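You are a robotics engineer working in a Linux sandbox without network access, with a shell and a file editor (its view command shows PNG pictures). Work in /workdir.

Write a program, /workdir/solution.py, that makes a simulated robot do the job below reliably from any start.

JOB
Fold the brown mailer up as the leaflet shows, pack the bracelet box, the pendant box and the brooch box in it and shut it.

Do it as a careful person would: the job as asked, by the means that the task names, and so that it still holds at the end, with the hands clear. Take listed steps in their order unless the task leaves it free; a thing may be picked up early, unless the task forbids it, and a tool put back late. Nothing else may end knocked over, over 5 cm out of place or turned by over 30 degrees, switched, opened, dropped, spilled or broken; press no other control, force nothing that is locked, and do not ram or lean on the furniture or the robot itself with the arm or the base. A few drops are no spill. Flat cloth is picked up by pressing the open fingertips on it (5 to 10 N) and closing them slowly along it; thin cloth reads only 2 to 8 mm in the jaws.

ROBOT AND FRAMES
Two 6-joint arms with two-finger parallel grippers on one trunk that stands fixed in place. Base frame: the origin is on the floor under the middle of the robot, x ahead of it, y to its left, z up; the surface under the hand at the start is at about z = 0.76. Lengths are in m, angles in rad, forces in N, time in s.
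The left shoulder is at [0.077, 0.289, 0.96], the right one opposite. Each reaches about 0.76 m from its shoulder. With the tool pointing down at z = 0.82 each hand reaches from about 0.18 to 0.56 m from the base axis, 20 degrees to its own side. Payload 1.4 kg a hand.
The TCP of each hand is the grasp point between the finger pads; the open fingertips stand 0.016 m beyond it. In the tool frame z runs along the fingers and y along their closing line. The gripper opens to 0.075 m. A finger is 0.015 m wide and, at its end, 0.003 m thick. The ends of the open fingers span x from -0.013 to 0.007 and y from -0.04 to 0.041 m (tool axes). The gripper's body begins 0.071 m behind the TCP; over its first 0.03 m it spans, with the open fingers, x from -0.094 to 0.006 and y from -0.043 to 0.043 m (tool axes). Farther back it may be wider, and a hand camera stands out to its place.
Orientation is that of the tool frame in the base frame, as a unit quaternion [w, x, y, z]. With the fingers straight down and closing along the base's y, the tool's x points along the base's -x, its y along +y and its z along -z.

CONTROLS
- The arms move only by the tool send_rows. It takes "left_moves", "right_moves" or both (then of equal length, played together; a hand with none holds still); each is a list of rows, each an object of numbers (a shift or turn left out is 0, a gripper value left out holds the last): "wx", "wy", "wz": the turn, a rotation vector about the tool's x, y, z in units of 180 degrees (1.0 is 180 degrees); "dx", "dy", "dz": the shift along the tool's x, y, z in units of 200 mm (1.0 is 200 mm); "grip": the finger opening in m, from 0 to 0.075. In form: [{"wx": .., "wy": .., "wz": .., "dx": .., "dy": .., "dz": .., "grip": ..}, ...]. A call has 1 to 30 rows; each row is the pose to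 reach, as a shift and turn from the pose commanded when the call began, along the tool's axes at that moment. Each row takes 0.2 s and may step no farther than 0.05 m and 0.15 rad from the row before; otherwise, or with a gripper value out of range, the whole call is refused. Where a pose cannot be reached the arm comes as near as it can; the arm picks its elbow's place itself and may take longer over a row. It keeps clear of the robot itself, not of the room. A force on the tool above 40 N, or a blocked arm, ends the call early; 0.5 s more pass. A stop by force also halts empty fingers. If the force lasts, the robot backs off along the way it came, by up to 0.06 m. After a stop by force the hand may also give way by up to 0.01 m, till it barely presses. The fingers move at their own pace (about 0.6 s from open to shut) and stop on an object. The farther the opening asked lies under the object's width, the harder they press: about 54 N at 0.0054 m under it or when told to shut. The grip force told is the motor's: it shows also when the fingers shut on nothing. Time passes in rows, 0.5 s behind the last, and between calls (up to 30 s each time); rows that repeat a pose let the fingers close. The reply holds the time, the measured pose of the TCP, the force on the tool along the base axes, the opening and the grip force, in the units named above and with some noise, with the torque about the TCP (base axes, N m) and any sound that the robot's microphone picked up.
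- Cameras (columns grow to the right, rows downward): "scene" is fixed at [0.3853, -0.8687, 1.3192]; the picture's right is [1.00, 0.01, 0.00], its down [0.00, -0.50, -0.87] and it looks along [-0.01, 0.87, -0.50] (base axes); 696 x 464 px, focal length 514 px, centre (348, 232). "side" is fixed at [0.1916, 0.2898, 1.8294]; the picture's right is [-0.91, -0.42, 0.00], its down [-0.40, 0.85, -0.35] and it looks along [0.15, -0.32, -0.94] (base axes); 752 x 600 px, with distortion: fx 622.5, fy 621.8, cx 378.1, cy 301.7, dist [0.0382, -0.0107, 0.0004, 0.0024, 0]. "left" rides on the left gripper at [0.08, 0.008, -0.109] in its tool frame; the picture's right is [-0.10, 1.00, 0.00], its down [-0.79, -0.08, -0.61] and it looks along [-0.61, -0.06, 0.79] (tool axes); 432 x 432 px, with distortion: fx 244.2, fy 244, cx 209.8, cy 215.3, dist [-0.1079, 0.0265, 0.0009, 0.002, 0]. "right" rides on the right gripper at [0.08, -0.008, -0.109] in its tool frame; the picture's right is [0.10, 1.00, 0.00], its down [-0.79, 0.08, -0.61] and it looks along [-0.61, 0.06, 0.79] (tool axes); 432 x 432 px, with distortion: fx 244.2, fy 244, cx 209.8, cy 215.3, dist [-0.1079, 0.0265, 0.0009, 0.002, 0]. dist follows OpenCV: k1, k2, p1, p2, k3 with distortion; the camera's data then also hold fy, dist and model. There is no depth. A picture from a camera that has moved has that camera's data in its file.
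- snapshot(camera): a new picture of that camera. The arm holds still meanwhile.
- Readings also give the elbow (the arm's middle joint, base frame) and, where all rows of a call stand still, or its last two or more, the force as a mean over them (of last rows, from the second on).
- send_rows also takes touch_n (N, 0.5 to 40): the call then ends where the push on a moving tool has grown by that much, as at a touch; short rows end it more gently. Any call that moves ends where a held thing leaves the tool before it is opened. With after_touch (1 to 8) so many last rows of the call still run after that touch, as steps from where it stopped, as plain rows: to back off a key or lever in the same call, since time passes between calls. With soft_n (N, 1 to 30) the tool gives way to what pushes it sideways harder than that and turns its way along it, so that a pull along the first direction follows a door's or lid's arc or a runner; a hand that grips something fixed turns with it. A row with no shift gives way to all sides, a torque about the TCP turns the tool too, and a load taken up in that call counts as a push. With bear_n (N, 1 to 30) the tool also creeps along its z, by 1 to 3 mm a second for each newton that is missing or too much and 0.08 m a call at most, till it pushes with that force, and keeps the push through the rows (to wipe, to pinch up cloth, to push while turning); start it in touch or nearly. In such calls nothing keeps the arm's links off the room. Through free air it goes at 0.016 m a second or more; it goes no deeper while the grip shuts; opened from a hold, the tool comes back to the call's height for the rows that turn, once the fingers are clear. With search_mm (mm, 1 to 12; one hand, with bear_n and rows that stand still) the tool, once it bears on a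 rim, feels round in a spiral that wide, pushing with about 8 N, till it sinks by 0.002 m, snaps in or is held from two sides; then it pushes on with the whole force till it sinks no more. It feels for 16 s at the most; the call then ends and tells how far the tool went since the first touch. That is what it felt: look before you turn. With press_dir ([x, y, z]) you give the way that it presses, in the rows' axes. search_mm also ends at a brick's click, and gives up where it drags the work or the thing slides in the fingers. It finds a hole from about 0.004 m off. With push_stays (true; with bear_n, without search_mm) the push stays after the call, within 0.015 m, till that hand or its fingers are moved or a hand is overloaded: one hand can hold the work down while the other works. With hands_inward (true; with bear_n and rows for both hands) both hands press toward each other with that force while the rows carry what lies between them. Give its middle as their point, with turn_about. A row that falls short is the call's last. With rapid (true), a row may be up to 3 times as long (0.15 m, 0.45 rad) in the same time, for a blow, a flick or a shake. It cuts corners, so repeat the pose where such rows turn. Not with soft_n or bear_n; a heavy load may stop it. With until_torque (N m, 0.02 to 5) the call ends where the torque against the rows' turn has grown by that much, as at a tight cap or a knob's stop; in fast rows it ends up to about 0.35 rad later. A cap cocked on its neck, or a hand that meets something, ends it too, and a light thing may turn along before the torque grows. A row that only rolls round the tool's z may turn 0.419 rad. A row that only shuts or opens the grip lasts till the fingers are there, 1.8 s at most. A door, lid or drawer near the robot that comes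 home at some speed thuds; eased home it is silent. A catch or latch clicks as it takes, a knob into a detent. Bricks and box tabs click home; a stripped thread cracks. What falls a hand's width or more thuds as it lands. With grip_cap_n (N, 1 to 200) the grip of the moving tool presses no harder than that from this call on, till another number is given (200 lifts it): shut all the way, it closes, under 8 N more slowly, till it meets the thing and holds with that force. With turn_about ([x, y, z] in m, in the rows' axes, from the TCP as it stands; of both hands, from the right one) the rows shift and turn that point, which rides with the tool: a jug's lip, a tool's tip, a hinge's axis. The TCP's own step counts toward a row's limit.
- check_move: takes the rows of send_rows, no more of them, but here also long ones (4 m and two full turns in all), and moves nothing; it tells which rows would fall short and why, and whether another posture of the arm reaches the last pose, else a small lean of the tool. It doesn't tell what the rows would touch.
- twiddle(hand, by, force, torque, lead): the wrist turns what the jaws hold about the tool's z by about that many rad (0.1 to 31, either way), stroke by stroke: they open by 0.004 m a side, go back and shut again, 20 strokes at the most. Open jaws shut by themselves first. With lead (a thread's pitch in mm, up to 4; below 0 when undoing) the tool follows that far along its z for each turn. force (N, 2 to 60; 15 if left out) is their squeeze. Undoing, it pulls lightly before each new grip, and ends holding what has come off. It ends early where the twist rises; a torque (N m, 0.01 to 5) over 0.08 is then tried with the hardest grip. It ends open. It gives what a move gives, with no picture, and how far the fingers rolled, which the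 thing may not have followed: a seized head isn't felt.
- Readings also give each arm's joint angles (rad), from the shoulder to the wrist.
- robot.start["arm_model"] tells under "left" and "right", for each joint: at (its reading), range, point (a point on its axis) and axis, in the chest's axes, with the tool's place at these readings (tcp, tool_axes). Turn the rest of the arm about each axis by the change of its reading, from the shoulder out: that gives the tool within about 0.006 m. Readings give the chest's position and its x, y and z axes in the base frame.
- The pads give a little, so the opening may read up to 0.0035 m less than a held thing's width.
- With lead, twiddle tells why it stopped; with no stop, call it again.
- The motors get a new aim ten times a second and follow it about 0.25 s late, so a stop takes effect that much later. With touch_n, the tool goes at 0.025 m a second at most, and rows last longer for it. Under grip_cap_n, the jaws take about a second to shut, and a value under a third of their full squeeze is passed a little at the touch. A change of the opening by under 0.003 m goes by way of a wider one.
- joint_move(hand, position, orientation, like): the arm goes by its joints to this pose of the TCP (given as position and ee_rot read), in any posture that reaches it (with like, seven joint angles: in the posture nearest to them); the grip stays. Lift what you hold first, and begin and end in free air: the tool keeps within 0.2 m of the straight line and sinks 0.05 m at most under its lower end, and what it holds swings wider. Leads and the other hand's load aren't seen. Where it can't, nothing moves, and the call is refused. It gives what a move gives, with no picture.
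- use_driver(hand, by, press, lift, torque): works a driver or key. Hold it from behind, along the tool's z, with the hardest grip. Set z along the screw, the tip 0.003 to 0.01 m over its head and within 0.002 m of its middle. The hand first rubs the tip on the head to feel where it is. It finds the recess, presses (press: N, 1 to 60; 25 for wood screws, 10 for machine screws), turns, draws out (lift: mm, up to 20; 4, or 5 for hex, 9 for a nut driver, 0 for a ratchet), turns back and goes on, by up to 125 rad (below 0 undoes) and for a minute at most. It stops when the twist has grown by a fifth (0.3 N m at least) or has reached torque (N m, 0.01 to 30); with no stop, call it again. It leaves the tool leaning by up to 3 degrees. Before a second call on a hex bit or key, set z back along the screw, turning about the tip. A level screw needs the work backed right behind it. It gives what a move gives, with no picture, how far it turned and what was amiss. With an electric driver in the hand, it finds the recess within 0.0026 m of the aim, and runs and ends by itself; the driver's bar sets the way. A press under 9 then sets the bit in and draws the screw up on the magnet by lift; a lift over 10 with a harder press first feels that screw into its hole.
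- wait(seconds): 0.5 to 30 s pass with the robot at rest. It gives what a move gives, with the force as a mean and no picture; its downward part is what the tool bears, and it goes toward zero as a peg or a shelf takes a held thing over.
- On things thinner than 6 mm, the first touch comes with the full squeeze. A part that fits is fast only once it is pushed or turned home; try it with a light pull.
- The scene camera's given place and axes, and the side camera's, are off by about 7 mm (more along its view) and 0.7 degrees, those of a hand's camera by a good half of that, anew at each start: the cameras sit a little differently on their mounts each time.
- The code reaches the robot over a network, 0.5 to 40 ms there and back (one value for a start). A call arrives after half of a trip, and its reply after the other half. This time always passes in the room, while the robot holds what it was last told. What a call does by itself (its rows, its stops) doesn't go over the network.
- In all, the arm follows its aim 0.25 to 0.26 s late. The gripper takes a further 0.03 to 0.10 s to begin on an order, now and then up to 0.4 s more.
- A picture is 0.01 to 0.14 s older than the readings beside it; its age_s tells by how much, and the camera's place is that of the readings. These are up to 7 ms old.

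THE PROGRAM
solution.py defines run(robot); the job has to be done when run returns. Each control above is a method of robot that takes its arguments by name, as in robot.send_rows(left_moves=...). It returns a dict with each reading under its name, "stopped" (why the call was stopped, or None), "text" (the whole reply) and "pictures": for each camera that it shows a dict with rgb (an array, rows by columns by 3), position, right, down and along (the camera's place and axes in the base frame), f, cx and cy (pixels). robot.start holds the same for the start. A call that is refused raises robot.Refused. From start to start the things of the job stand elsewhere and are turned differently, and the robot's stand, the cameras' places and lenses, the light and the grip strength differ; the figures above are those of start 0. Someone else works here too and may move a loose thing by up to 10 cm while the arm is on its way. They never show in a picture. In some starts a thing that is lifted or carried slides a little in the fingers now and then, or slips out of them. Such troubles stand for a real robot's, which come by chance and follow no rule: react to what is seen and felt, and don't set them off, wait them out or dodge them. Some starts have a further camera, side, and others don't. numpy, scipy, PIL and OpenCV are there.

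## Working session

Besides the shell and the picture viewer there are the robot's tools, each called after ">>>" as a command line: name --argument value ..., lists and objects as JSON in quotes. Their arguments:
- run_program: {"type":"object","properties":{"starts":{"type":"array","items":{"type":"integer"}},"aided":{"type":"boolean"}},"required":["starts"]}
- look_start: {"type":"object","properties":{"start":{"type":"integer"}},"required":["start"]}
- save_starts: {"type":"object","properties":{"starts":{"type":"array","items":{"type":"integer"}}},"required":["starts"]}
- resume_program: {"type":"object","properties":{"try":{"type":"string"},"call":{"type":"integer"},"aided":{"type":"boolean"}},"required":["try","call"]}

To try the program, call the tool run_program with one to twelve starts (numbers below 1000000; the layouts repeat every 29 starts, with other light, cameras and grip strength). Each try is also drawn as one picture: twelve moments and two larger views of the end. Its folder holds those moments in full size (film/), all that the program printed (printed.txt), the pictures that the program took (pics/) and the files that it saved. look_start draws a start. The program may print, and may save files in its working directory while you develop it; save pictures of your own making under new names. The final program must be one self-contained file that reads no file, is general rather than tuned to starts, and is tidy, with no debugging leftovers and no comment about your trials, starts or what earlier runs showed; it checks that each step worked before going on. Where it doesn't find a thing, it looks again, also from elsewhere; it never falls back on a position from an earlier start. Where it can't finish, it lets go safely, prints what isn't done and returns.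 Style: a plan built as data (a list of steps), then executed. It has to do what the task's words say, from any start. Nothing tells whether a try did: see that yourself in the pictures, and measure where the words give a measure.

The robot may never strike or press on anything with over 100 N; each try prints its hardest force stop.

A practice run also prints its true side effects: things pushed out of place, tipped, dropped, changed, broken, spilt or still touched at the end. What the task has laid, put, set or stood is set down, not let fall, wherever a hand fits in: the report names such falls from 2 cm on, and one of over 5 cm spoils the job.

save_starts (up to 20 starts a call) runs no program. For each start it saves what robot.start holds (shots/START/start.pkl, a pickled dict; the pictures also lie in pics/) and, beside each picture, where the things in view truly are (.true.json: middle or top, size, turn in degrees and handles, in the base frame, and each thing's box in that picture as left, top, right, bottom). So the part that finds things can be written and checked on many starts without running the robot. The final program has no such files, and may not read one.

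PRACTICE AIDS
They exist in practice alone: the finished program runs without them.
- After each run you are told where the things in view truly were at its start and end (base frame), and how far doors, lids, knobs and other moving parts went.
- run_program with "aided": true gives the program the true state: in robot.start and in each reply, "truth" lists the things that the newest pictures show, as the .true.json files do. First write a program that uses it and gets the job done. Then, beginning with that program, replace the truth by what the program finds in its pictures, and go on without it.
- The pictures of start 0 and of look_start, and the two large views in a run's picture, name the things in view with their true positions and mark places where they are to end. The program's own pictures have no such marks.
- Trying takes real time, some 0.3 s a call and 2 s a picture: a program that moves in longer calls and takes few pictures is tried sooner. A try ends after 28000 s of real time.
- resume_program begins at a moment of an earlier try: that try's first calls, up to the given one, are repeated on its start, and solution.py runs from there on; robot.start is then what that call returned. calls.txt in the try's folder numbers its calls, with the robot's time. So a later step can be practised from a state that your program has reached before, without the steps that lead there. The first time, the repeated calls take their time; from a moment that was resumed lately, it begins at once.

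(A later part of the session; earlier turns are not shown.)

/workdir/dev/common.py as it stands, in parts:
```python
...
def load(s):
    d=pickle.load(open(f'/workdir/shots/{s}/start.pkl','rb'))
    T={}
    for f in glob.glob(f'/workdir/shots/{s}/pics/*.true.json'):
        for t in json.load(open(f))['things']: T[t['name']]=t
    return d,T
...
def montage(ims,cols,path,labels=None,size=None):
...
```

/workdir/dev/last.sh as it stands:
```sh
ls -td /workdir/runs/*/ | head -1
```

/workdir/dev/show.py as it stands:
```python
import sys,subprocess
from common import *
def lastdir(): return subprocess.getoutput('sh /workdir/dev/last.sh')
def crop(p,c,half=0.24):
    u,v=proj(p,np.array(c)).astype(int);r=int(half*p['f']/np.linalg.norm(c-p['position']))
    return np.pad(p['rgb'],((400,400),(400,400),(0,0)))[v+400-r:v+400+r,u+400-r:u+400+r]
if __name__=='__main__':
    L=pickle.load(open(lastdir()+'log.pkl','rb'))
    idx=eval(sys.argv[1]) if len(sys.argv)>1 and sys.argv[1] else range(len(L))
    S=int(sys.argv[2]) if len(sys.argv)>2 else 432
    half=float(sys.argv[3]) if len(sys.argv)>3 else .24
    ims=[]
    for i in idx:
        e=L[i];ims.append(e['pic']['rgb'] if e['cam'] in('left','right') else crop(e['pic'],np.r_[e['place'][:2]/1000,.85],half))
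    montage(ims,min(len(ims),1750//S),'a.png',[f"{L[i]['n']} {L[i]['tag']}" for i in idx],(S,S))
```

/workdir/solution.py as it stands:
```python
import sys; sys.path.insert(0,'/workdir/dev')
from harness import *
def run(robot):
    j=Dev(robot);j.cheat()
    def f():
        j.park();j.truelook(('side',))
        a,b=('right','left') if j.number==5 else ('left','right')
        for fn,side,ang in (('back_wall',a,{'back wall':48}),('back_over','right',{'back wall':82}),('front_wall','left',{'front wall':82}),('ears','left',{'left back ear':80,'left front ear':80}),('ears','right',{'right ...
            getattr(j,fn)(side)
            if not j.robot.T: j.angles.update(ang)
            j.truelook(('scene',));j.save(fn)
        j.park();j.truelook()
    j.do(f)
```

```bash
cd /workdir; for d in $(ls -td runs/*/ | head -2); do echo $d; cat $d/out.txt; done
```

```text
runs/032_start5/
3 look
  plan 0.03 1.77 l r-135 l15 t120 @[  0 -20   3] | r r-2 l31 t-166 @[ 221 -145    5] | r r-50 l72 t-140 @[ 165 -148   39]
21 nick r tip[220 -134 8] F[2 4 0] lag[-1.1 4.1 -0.4] rlw=3.6
27 push r tip[220 -134 4] F[-2 3 -3] lag[-1.4 4.2 0.8] rlw=0.1
28 pry r tip[218 -130 33] F[0 -1 1] lag[-2.2 10.5 3.9]
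38 nick r tip[224 -119 14] F[-1 0 0] lag[2.8 18.7 4.8]
45 push r tip[220 -134 4] F[0 3 -3] lag[-0.8 4.1 0.6]
46 pry r tip[219 -137 27] F[-1 2 1] lag[-1.1 3 -1.4] bw=2.4 l=0.9 rlw=7.9
47 creased r tip[213 -128 67] F[-1 -1 0] lag[-0.2 9.5 5.5] bw=0.0 l=0.0 rlw=0.2
51 down 16.103743895104287 r tip[168 -146 56] F[2 1 -6] lag[2.9 2.7 17]
52 lift r tip[193 -124 58] F[1 1 -2] lag[-0.4 0.3 2.3]
54 lift r tip[223 -99 58] F[2 1 0] lag[1.3 1.3 1.8]
56 lift r tip[185 -99 117] F[0 0 0] lag[-0.6 1.8 4.3]
58 lift r tip[127 -105 153] F[-1 -1 0] lag[-4.9 0.1 1.5]
60 lift r tip[ 30 -112 162] F[0 1 0] lag[-8.4 0 -2]
64 off
64 look
67 look
== state 67 back_wall clock 96 real 192
  plan 0.00 0.05 l r-0 l0 t-180 @[ 10 215   3] | r r-0 l50 t-105 @[ 206 -125    4]
77 in r tip[207 -124 6] F[1 0 -1] lag[0.2 0.7 2.2]
78 half r tip[159 -122 116] F[-1 0 0] lag[-3.1 2.7 1.4]
80 top r tip[-60 -129 79] F[0 0 0] lag[-2.4 -4.2 -3.5]
81 back r tip[161 -124 114] F[1 1 0] lag[-0.9 1.4 -0.8]
85 look
== state 85 back_over clock 138 real 278
  plan 0.00 0.46 r r45 l28 t-80 @[15  0  4] | l r90 l8 t-180 @[-123   37    3]
101 nick l tip[-115 37 9] F[4 1 3] lag[1.9 0.5 0.7] fw=4.6
107 push l tip[-113 39 3] F[7 -2 -5] lag[3.3 1.7 1.4] fw=0.3
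108 pry l tip[-79 33 44] F[-1 0 -1] lag[37.2 -4.1 19.5]
116 nick l tip[-114 37 10] F[5 -2 3] lag[2.2 0.5 1.6] fw=5.3
122 push l tip[-113 38 3] F[7 -1 2] lag[3.7 0.8 1.2] fw=0.0
123 pry l tip[-75 35 47] F[-1 0 0] lag[41.2 -2.3 21.6]
131 nick l tip[-97 35 14] F[0 1 0] lag[19.3 -1.9 6.1]
138 push l tip[-113 39 4] F[7 1 0] lag[3.9 1.8 1.9]
139 pry l tip[-75 35 47] F[0 0 0] lag[41.1 -2.3 22.3]
148 nick l tip[-114 38 8] F[4 0 2] lag[2.4 0.9 0.3] fw=4.3
154 push l tip[-113 38 4] F[9 -2 1] lag[3.7 0.8 2.3] fw=1.5
155 pry l tip[-113 38 26] F[5 0 3] lag[3.3 0.9 1.5] fw=15.5
156 fold l tip[-105 39 44] F[7 0 0] lag[3.9 1.5 2.1] fw=30.9
157 fold l tip[-85 37 60] F[6 0 -1] lag[6 0.4 3.6] fw=55.3
158 fold l tip[-59 37 63] F[3 -1 -1] lag[-0.6 0.4 1] fw=77.4
159 fold l tip[-6 37 45] F[5 -1 -7] lag[-0.8 -0.2 2.6] rfe=-6.4 fw=138.6 lfe=-6.4
161 off rfe=-0.9 fw=81.2 lfe=-0.9
164 look
== state 164 front_wall clock 252 real 525
  plan 0.00 0.00 r r-0 l0 t-180 @[   0 -145    3] | l r90 l25 t90 @[111 148   4] | l r90 l25 t90 @[-91 148  43]
174 in l tip[112 149 6] F[0 -1 -2] lag[1.3 1.4 2.2] rbe=1.2
175 half l tip[111 137 35] F[-1 0 0] lag[0.2 -1.8 2]
177 top l tip[110 73 35] F[0 0 0] lag[-0.5 0 -0.4]
178 back l tip[112 140 35] F[1 1 0] lag[1.3 1 2.4]
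179 look
181 in l tip[-90 148 43] F[0 0 0] lag[0.4 0.9 0.8]
182 half l tip[-43 142 52] F[1 -1 0] lag[-0.3 2.8 1.6] fw=90.6 row=1.2 lfe=34.0 e7 TILT 1
184 top l tip[-44 75 50] F[-1 -1 0] lag[-3.5 1.7 -0.6] fw=70.6 row=-0.1 lfe=130.9
185 back l tip[-42 140 52] F[-1 0 0] lag[0.8 0.5 1.4] lfe=74.9
186 look
189 look
== state 189 ears clock 300 real 622
  plan 0.00 0.00 l r90 l0 t-180 @[  0 145   3] | r r-60 l25 t-90 @[ 111 -148    4] | r r-60 l25 t-90 @[ -98 -148   37]
200 in r tip[110 -148 6] F[1 1 0] lag[-0.6 0.3 2.4] rlw=1.3
201 half r tip[112 -136 37] F[0 0 1] lag[0.7 2.3 3.6]
203 top r tip[111 -72 37] F[1 1 0] lag[0.1 1.9 1.9]
204 back r tip[111 -137 32] F[1 -1 0] lag[0.4 1 -0.9]
205 look
207 in r tip[-99 -147 38] F[0 1 0] lag[-1.1 1 0.4]
208 half r tip[-51 -140 53] F[1 2 0] lag[1.2 -0.4 -0.4] rfe=30.8 fw=85.0 low=1.5 lbe=1.4 e8 TILT 1
210 top r tip[-51 -72 54] F[0 1 0] lag[-1.2 1.2 -0.4] rfe=136.0 fw=67.7 low=-0.0
211 back r tip[-51 -138 53] F[-1 -1 0] lag[0.9 0.7 -1.1] rfe=78.0
212 look
215 look
== state 215 ears clock 346 real 717
  plan 0.00 0.05 r r-45 l15 t-120 @[  0 -30   3] | l r-0 l8 t90 @[ -9 241   3] | l r-0 l10 t90 @[ -3 182  94]
232 nick l tip[-10 231 7] F[-1 -4 0] lag[-0.7 -3.2 0.3] low=1.9
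239 push l tip[-10 230 3] F[0 -4 -1] lag[-1.3 -3.7 1.1] low=0.1 lwt=0.9
240 pry l tip[-10 228 42] F[1 -2 0] lag[-0.7 -4.2 3] low=8.0 lwt=6.3 liw=5.8
241 fold l tip[-10 212 80] F[1 -3 0] lag[-1.2 -1.4 0] low=19.5 lwt=11.5 liw=10.7
242 fold l tip[-9 148 123] F[0 -1 0] lag[-0.3 -0.7 -0.9] low=52.5 lwt=14.0 liw=9.0
243 fold l tip[-9 75 139] F[-2 -1 -1] lag[-0.3 0.2 1.4] lfe=89.0 low=88.7 lwt=11.5 liw=6.7
244 fold l tip[-10 33 96] F[1 -1 -4] lag[-0.7 -1.1 4.2] fw=68.5 lfe=114.5 low=98.4 lwt=33.7 liw=35.4
245 fold l tip[-11 33 80] F[-1 -9 -25] lag[-1.7 -3.8 16.3] lfe=112.6 lwt=16.8 liw=72.8
248 look lfe=74.9 low=22.0 lwt=11.7 liw=34.4
249 look
== state 249 side_wall clock 400 real 831
  plan 0.00 0.00 l r-0 l10 t90 @[ -3 238  53]
251 grip roll l tip[-3 101 100] F[-1 0 -1] gap 58.5 lag[0.4 1.8 0.5] lfe=86.7 low=83.1 lwt=18.7 liw=47.9
252 grip roll l tip[-3 90 78] F[-1 0 -1] gap 58.7 lag[0.2 1 2.5] lfe=87.7 low=85.5 lwt=25.8 liw=63.4
253 grip roll l tip[-3 79 61] F[ 0 1 -11] gap 54.0 lag[ 0.1 -10.1 9.8] fw=69.6 lfe=103.9 low=95.0 lwt=11.6 liw=85.3
Traceback (most recent call last):
  File "/workdir/dev/sol.py", line 443, in move
    self.glide({side: (poses, gaps, forces)}, **options)
    ~~~~~~~~~~^^^^^^^^^^^^^^^^^^^^^^^^^^^^^^^^^^^^^^^^^^
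  File "/workdir/dev/sol.py", line 440, in glide
    self.play(tracks, rest, **options)
    ~~~~~~~~~^^^^^^^^^^^^^^^^^^^^^^^^^
  File "/workdir/dev/harness.py", line 67, in play
    try: Job.play(s,*a,**k)
         ~~~~~~~~^^^^^^^^^^
  File "/workdir/dev/sol.py", line 404, in play
    raise Failed(f"the arm was stopped: {trouble}")
sol.Failed: the arm was stopped: stopped in row 3 (left hand): the force on the tool passed its limit at 41 N (the readings are from after the stop); the commanded pose is now the measured one
runs/032_start10/
3 look
  plan 0.04 0.11 r r135 l15 t-120 @[ 0 20  3] | l r-0 l8 t90 @[215 145   3] | l r10 l72 t100 @[201 172  39]
21 nick l tip[216 134 5] F[0 -3 0] lag[0.7 -4 -1.7] llw=2.5
27 push l tip[214 134 2] F[2 -4 -1] lag[-0.6 -3.7 0.5] llw=1.2
28 pry l tip[213 137 27] F[-2 -1 0] lag[-0.9 -2.9 -0.2] bw=3.2 llw=8.4 l=1.0
29 creased l tip[207 131 61] F[-1 0 0] lag[-0.4 -5.5 1.4] bw=0.2 llw=1.2 l=-0.3
37 down -3.0038617048230094 l tip[201 172 36] F[1 -1 -3] lag[-0.4 0.3 -2.9]
38 lift l tip[208 139 36] F[3 -8 -4] lag[0.2 3.8 -0.2] off[-0.9 -0.9 -1]
Traceback (most recent call last):
  File "/workdir/dev/sol.py", line 443, in move
    self.glide({side: (poses, gaps, forces)}, **options)
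    ~~~~~~~~~~^^^^^^^^^^^^^^^^^^^^^^^^^^^^^^^^^^^^^^^^^^
  File "/workdir/dev/sol.py", line 440, in glide
    self.play(tracks, rest, **options)
    ~~~~~~~~~^^^^^^^^^^^^^^^^^^^^^^^^^
  File "/workdir/dev/harness.py", line 67, in play
    try: Job.play(s,*a,**k)
         ~~~~~~~~^^^^^^^^^^
  File "/workdir/dev/sol.py", line 404, in play
    raise Failed(f"the arm was stopped: {trouble}")
sol.Failed: the arm was stopped: stopped in row 4 (right hand): the force on the tool passed its limit at 40 N (the readings are from after the stop); the commanded pose is now the measured one
```

```bash
cd /workdir/dev; cat flat0.py calfit2.py tips.py mkcal.py; ls ../runs/005_start5; cat ../runs/005_start5/solution.py 2>/dev/null | head -40
```

```text
from common import *; from kin import *
from scipy.optimize import least_squares
half=[(-127.5,0),(-130.4,7),(-137.3,10),(-137.3,105),(-135.8,105),(-133.5,141),(-120,166.5),(-72,166.5),(-68,166.5),(-67.7,179.3),(-64,179.3),(-64,186.1),(-60.7,254.5),(60.7,254.5),(64,186.1),(64,179.3),(67.7,179.3),(68,166.5),(72,166.5),(120,166.5),(133.5,141),(135.8,105),(137.2,105),(137.2,96.5),(140,96.5),(146,116),(158,133),(175,147),(196,158.5),(239,158.5),(260,96.5),(267,96.5),(267,92),(311,92),(321,89),(328,82),(331,72),(331,0)]
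def samples(half,step=4):
    P=np.array(half+[(x,-y) for x,y in half[-2:0:-1]],float);pts=[];nor=[]
    for a,b in zip(P,np.roll(P,-1,0)):
        l=np.linalg.norm(b-a)
        if l<6: continue
        n=int(l/step);d=(b-a)/l
        for t in (np.arange(n)+.5)/n: pts.append(a+(b-a)*t);nor.append([-d[1],d[0]])
    return np.c_[np.array(pts)/1000,np.full(len(pts),.0028)],np.c_[nor,np.zeros(len(pts))]
PTS,NOR=samples(half)
def campose(p): 
    u,_,v=np.linalg.svd(np.array([p['right'],p['down'],p['along']]).T);return pose(u@v,p['position'])
def withpose(p,C): return {**p,'right':C[:3,0],'down':C[:3,1],'along':C[:3,2],'position':C[:3,3]}
def xf(T,P): return P@T[:3,:3].T+T[:3,3]
def delta(x): return pose(rot(x[:3]),x[3:6])
def fitcam(p,M,C=None):
    rgb=cv2.GaussianBlur(p['rgb'].astype('f4'),(0,0),0.7)
    b=(rgb[...,0]-rgb[...,2]);ch=np.log((rgb[...,0]+15)/(rgb[...,2]+15));lum=rgb.mean(2)
    dark=cv2.dilate(cv2.erode((lum<62).astype('u1'),np.ones((5,5))),np.ones((11,11))).astype('f4')
    C=campose(p) if C is None else C;C0=C
    X=xf(M,PTS);X2=xf(M,PTS+NOR*.001);X3=xf(M,PTS+np.cross(NOR,[0,0,.001]))
    for W in (30,24,18,12,8,5,3,3):
        q=withpose(p,C);Y=xf(inv(C),X);uv=proj(q,X);t=proj(q,X3)-uv;n=np.c_[-t[:,1],t[:,0]];n/=np.linalg.norm(n,axis=1)[:,None];n*=np.sign((n*(proj(q,X2)-uv)).sum(1))[:,None]
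        ok=(Y[:,2]>.03)&(np.abs(Y[:,:2]).max(1)<1.2*Y[:,2])&(uv>3).all(1)&(uv<np.array(ch.shape[::-1])-4).all(1)
        s=np.arange(-W-2,W+2.1,.5);G=(uv[:,None]+n[:,None]*s[None,:,None]).astype('f4')
        g=lambda im:cv2.remap(im,G[...,0],G[...,1],cv2.INTER_LINEAR,borderMode=cv2.BORDER_REPLICATE)
        v=g(ch);sc=(v[:,1:-7]-v[:,7:-1])*(g(dark)[:,4:-4]<.5);s=s[4:-4]
        k=(np.minimum(sc,.45)+.05*sc-.15*np.abs(s)/W).argmax(1);i=np.arange(len(k));ok&=sc[i,k]>.2
        v=g(b);gr=np.maximum(v[:,3:-5]-v[:,5:-3],0)**2*(np.abs(s[None]-s[k][:,None])<2.1);off=(gr*s).sum(1)/(gr.sum(1)+1e-9)
        tgt=uv+n*off[:,None]
        def res(x):
            Cn=C@delta(x);D=inv(C0)@Cn
            return np.r_[((proj(withpose(p,Cn),X[ok])-tgt[ok])*n[ok]).sum(1),logr(D[:3,:3])*W,D[:3,3]*W*W]
        r=least_squares(res,np.zeros(6),loss='cauchy',f_scale=W/6,x_scale=[1,1,1,.3,.3,.3]);C=C@delta(r.x)
    e=r.fun[:-6];inl=np.abs(e)<1.2
    return C,dict(X=PTS[ok][inl],uv=tgt[ok][inl],n=n[ok][inl],rms=e[inl].std(),N=inl.sum(),tot=ok.sum(),idx=np.where(ok)[0],e=e)
def mpose(s):
    x,y,th=np.load('poses.npy')[s%29];return pose(rot([0,0,th+.002]),[x,y,.76])
if __name__=='__main__':
    out={};acc=0;wt=0
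    U,V=np.meshgrid(np.arange(-150,345,0.25),np.arange(265,-265.1,-0.25));Pg=np.dstack([U/1000,V/1000,U*0+.0028]).astype('f4')
    for s in (3,5,10):
        M=mpose(s);out[s]=[]
        for e in pickle.load(open(f'../runs/005_start{s}/log.pkl','rb')):
            if e['cam'] not in HANDS: continue
            C,o=fitcam(e['pic'],M);out[s].append((e,C,o))
        print(s,[(int(o['N']),int(o['tot'])) for e,C,o in out[s]],np.mean([o['rms'] for e,C,o in out[s]]))
    pickle.dump(out,open('cal.pkl','wb'))
    for e,C,o in out[3]+out[10]:
        if o['N']<150: continue
        M=mpose(3 if any(e is x[0] for x in out[3]) else 10)
        X=xf(M,Pg[::4,::4]);Y=xf(inv(C),X);uv=proj(withpose(e['pic'],C),X).astype('f4');w=((Y[...,2]>.03)&(np.abs(Y[...,:2]).max(2)<1.2*Y[...,2]))/np.linalg.norm(Y,axis=2)**6
        up=lambda a:cv2.warpAffine(a.astype('f4'),np.array([[4.,0,0],[0,4,0]]),U.shape[::-1])
        uv=up(uv);im=cv2.remap(e['pic']['rgb'],uv[...,0],uv[...,1],cv2.INTER_CUBIC).astype('f4')
        w=up(w)*cv2.remap(cv2.erode(cv2.dilate((e['pic']['rgb'].mean(2)>70).astype('f4'),np.ones((5,5))),np.ones((11,11))),uv[...,0],uv[...,1],1)
        acc=acc+im*w[...,None];wt=wt+w
    acc=acc+acc[::-1];wt=wt+wt[::-1];im=np.ascontiguousarray((acc/(wt[...,None]+1e-9)).astype('u1')[:1080,:,::-1]);cv2.imwrite('avg.png',im)
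    cv2.polylines(im,[np.array([((x+150)*4,(265-y)*4) for x,y in half]).round().astype('i4')],False,(0,0,255));cv2.imwrite('../tmp/a.png',im)
from calfit import *
def prep(h,D):
    mount=np.mean([inv(read_pose(h,e['r']))@campose(e['pic']) for e,C,o in D],0);mount[:3,:3]=rot(logr(mount[:3,:3]))
    Q=[ik(h,campose(e['pic'])@inv(mount))[0] for e,C,o in D];G=[grav(h,q) for q in Q];Wt=[]
    return mount,Q,G
def info(e,C,o,M):
    f=lambda x:((proj(withpose(e['pic'],C@delta(x)),xf(M,o['X']))-o['uv'])*o['n']).sum(1)
    J=np.array([(f(d*1e-5)-f(d*0))/1e-5 for d in np.eye(6)]).T
    return np.linalg.cholesky(J.T@J/len(J)).T
names={'o':(6,.05),'m':(6,.005),'c':(4,.01),'b':(5,.01),'R':(2,.02),'T':(3,.02),'l':(4,.004),'s':(6,.03),'t':(3,.02),'k':(6,.02),'f':(1,.01),'q':(6,.03),'d':(6,.5)}
def fit2(s,h,use,pr=True):
    D=[d for d in out[s] if d[0]['cam']==h];mount,Q,G=prep(h,D);Wt=[info(*d,mpose(s)) for d in D];qm=np.mean(Q,0)
    DQ=[q-ik(h,d[0]['cmd'][h])[0] for q,d in zip(Q,D)]
    def unpack(u):
        P={k:np.zeros(n) for k,(n,_) in names.items()};i=0
        for k in use: P[k]=u[i:i+names[k][0]]*names[k][1];i+=names[k][0]
        return P
    def model(P,q,g,dq):
        qq=q+P['o']+np.r_[0,P['c'],0]*g+np.r_[0,P['b']]*np.tanh(g/.05)+P['s']*(q-qm)+P['q']*(q-qm)**2+P['d']*dq
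        T=pose(np.eye(3),BASE[h])@delta(np.r_[P['R'],0,P['T']]);k=P['k'];l=P['l']
        ex=[np.zeros(6),[k[0],0,0,0,l[3],0],[k[1],0,k[2],0,0,l[0]],[k[3],0,0,l[1],0,0],[k[4],0,0,l[2],0,0],[0,k[5],0,0,0,0]]
        for j in range(6):
            if 'k' in use or 'l' in use: B=pose(np.eye(3),JP[j]);T=T@B@delta(np.array(ex[j],float))@inv(B)
            T=T@about(JA[j],JP[j],qq[j])
        return T@TCP0@mount@delta(P['m'])
    def res(u):
        P=unpack(u);r=[]
        for q,g,dq,W,(e,C,o) in zip(Q,G,DQ,Wt,D):
            E=inv(C)@model(P,q,g,dq);r.append(W@np.r_[cv2.Rodrigues(E[:3,:3])[0].ravel(),E[:3,3]])
        return np.r_[np.concatenate(r),u*.15]
    r=least_squares(res,np.zeros(sum(names[k][0] for k in use)),max_nfev=5);P=unpack(r.x);rms=np.sqrt((r.fun[:6*len(D)]**2).sum()/len(D))
    if pr: print(s,h[0],use,'%.2f'%rms,*[f'{k}{(P[k]*1000).round(1)}' for k in use])
    return rms
if __name__=='__main__':
  for use in ('om','omT','omR','omRT','oms','omsq','omRTc','omRTcb','omRTcs','omRTcl','omRTck','omRTcd','omTcskl'):
    print(use,np.round([fit2(s,h,use,False) for s in out for h in HANDS],2))
from calfit2 import *
def findtip(p,uv):
    u,v=np.round(uv).astype(int);a=cv2.resize(p['rgb'][v-26:v+30,u-24:u+24].mean(2).astype('f4'),None,fx=4,fy=4,interpolation=cv2.INTER_CUBIC)
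    lo,hi=np.percentile(a,2),np.percentile(a,60)
    m=cv2.morphologyEx((a<(lo+hi)/2).astype('u1'),cv2.MORPH_OPEN,cv2.getStructuringElement(cv2.MORPH_ELLIPSE,(11,11)))
    n,l,st,_=cv2.connectedComponentsWithStats(m);ys,xs=np.nonzero(l==1+st[1:,4].argmax())
    return np.array([(xs[ys<ys.min()+10].mean()+.5)/4-.5+u-24,(ys.min())/4-.5+v-26])
MM={(3,'left'):[-8.8,0.2,-0.6,3.4,4.1,1.7],(5,'left'):[6.9,-4.6,-3.4,0.9,0.5,-1.9],(10,'left'):[-1.7,3.2,2.5,2.4,0.9,-5.4],(3,'right'):[-0.8,-1.2,-1.4,-0.8,0.3,-1.7],(5,'right'):[-0.3,-2.9,-1.7,3.,-0.3,3.],(10,'right'):[6.5,3.5,2.6,-0.6,-6.3,6.2]}
if __name__=='__main__':
 for h in HANDS:
  for s in out:
    D=[d for d in out[s] if d[0]['cam']==h];mount,Q,G=prep(h,D);Cm=mount@delta(np.array(MM[s,h])/1000);o=[]
    for sg in (-1,1):
        obs=[]
        for op in (.075,.04):
            U=np.array([findtip(e['pic'],proj(withpose(e['pic'],mount),np.array([.002,sg*(op/2+.001),.016]))) for e,C,_ in D if abs(e['r'][h+'_opening']-op)<.002])
            opm=np.mean([e['r'][h+'_opening'] for e,C,_ in D if abs(e['r'][h+'_opening']-op)<.002])
            C=Cm.copy();C[1,3]-=sg*opm/2;obs.append((withpose(D[0][0]['pic'],C),np.median(U,0)))
            if op>.05: o+=[np.median(U,0).round(1),np.median(np.abs(U-np.median(U,0)),0).round(2)]
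        o.append((tri(obs)*1000).round(1))
    print(s,h,*o)
  print(mount)
 acc={h:[] for h in HANDS}
 for s in list(range(29))+[29,44,58,100,257,1003,5004,77777,123456,900001]:
    d,T=load(s)
    for h in HANDS:
        p=d['pictures'][h];m=inv(read_pose(h,d))@campose(p);q=withpose(p,m)
        U=[findtip(p,proj(q,np.array([.002,sg*.0385,.016]))) for sg in (-1,1)]
        acc[h].append(onz(q,U,.016).ravel()*1000)
 for h in HANDS: print(np.median(acc[h],0),np.mean(acc[h],0),np.std(acc[h],0))
from tips import *
from kin import *
res_={}
for s in out:
  for h in HANDS:
    D=[d for d in out[s] if d[0]['cam']==h];mount,Q,G=prep(h,D);Wt=[info(*d,mpose(s)) for d in D]
    P=np.array([[.0057,sg*.0389,.014] for sg in(-1,1)]);p0=D[0][0]['pic']
    U=np.array([np.median([findtip(e['pic'],proj(withpose(p0,mount),X)) for e,C,_ in D if e['r'][h+'_opening']>.07],0) for X in P])
    mean=np.r_[0,.012,0,0,0,0,[0]*6,0,-.024,0,0,0,-.003,0,.0008,.0004,.008,.008,0];sig=np.r_[.01,.012,.01,.05,.03,.05,[.005]*3,[.004]*3,.004,.01,0,.015,.005,.004,0,.0003,.0005,.004,.004,0]
    def res(u):
        m=ArmModel(h,mean+u*sig);r=[];Cm=mount@delta(m.x[6:12])
        for q,W,(e,C,o) in zip(Q,Wt,D):
            E=inv(C)@m.true(q)@Cm;r.append(W@np.r_[cv2.Rodrigues(E[:3,:3])[0].ravel(),E[:3,3]])
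        return np.r_[np.concatenate(r),(proj(withpose(p0,Cm),P)-U).ravel(),u*.25]
    r=least_squares(res,np.zeros(24),max_nfev=6);res_[s,h]=mean+r.x*sig;print(s,h,(res_[s,h]*1000).round(1),np.sqrt(r.cost*2/22))
pickle.dump(res_,open('models.pkl','wb'))
calls.txt
film
film.png
log.pkl
pics
printed.txt
solution.py
import sys; sys.path.insert(0,'/workdir/dev')
from rig0 import *
def run(robot):
    g=Rig(robot); rng=np.random.default_rng(0)
    c=np.array(g.truth['brown mailer']['centre'])
    park={'left':pose(tool(30),[0.25,0.46,0.97]),'right':pose(tool(-10),[0.3,-0.36,0.97])}
    for h in HANDS:
        x,y,z,w=Rotation.from_matrix(park[h][:3,:3]).as_quat()
        g.r=robot.joint_move(hand=h,position=list(park[h][:3,3]),orientation=[w,x,y,z]);g.cmd[h]=park[h];g.n+=1
    g.say('park')
    g.snap('scene');g.snap('side')
    for h in HANDS:
        k=0
        while k<22:
            T=pose(tool(rng.uniform(-120,120),rng.uniform(0,45),rng.uniform(-180,180)),c+[rng.uniform(-.08,.15),rng.uniform(-.18,.12),rng.uniform(.09,.2)])
            q,m=ik(h,T)
            cam=(T@[.08,0,-.109,1])[:3];d=T[:3,:3]@[-.3,0,.95];hit=cam+d*(0.76-cam[2])/d[2]
            if m<0.05 or np.linalg.norm(hit-c)>0.14 or cam[0]<0.22: continue
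            P=g.jline(h,T)
            if min(A[2,3] for A in P)<0.83: continue
            k+=1
            g.play(**{h:P},hold=2,grip={h:[0.075,0.075,0.075,0.04,0][k%5]});g.say('cal',[h]);g.snap(h,'cal')
            if k%2: g.snap('scene','cal')
        g.play(**{h:g.jline(h,park[h])})
    g.save()
```

```bash
cd /workdir/dev; python3 - <<'E'
from common import *
L=pickle.load(open('../runs/005_start5/log.pkl','rb'))
print(len(L),L[0].keys(),[ (e['cam']) for e in L][:50]); print({k:(v if k!='rgb' else v.shape) for k,v in L[1]['pic'].items()})
H=[e for e in L if e['cam'] in('left','right')]
montage([e['pic']['rgb'] for e in H[::2]],7,'a.png',[e['cam'] for e in H[::2]],(220,220))
montage([load(s)[0]['pictures']['scene']['rgb'] for s in (1,2,4,6,7,9,12,15,17,20,23,27)],4,'b.png',(1,2,4,6,7,9,12,15,17,20,23,27),(390,260))
E
```

```text
68 dict_keys(['cam', 'tag', 'n', 'pic', 'r', 'truth', 'cmd']) ['scene', 'side', 'left', 'scene', 'left', 'left', 'scene', 'left', 'left', 'scene', 'left', 'left', 'scene', 'left', 'left', 'scene', 'left', 'left', 'scene', 'left', 'left', 'scene', 'left', 'left', 'scene', 'left', 'left', 'scene', 'left', 'left', 'scene', 'left', 'left', 'scene', 'left', 'right', 'scene', 'right', 'right', 'scene', 'right', 'right', 'scene', 'right', 'right', 'scene', 'right', 'right', 'scene', 'right']
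{'position': array([0.2276, 0.2328, 1.8321]), 'right': array([-0.8397, -0.5431,  0.    ]), 'down': array([-0.5214,  0.8062, -0.2796]), 'along': array([ 0.1518, -0.2348, -0.9601]), 'f': 624.1, 'cx': 378.1, 'cy': 301.7, 'fy': 623.5, 'dist': array([ 0.0382, -0.0107,  0.0004,  0.0024,  0.    ]), 'model': 'radial', 'age_s': 0.098, 'rgb': (600, 752, 3)}
```

View /workdir/tmp/a.png

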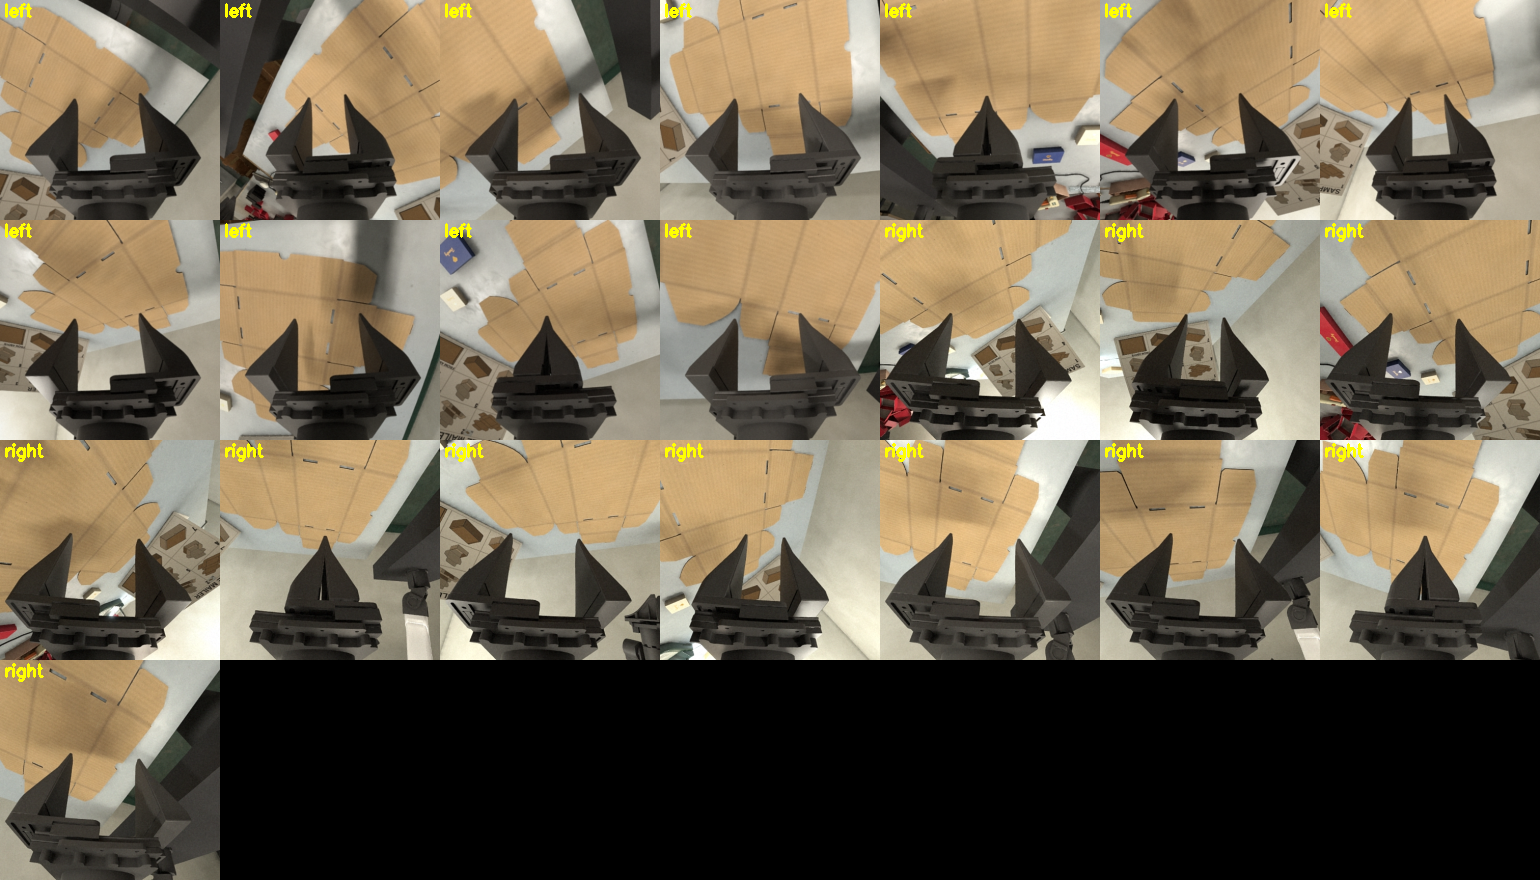

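View /workdir/tmp/b.png

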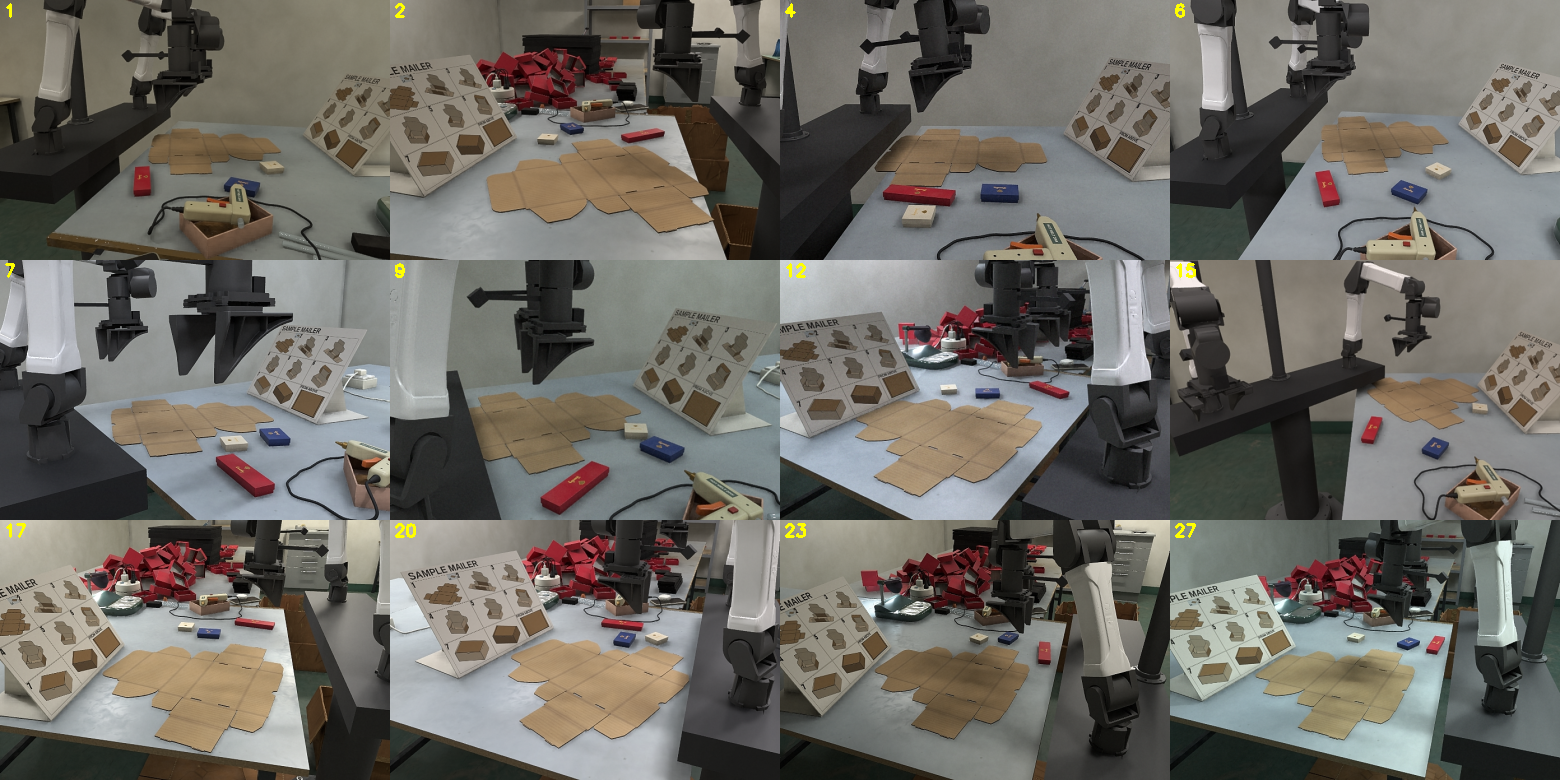

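```bash
cd /workdir/dev; python3 - <<'E'
from common import *
import show
L=pickle.load(open('../runs/032_start5/log.pkl','rb'))
print([(i,e['cam'],e['n']) for i,e in enumerate(L)])
E
python3 show.py "[2,-1,-2,-3]" 400 .2
```

```text
[(0, 'side', 3), (1, 'right', 53), (2, 'right', 55), (3, 'right', 57), (4, 'right', 59), (5, 'right', 61), (6, 'scene', 67), (7, 'scene', 85), (8, 'scene', 164), (9, 'scene', 189), (10, 'scene', 215), (11, 'side', 248), (12, 'scene', 249)]
```

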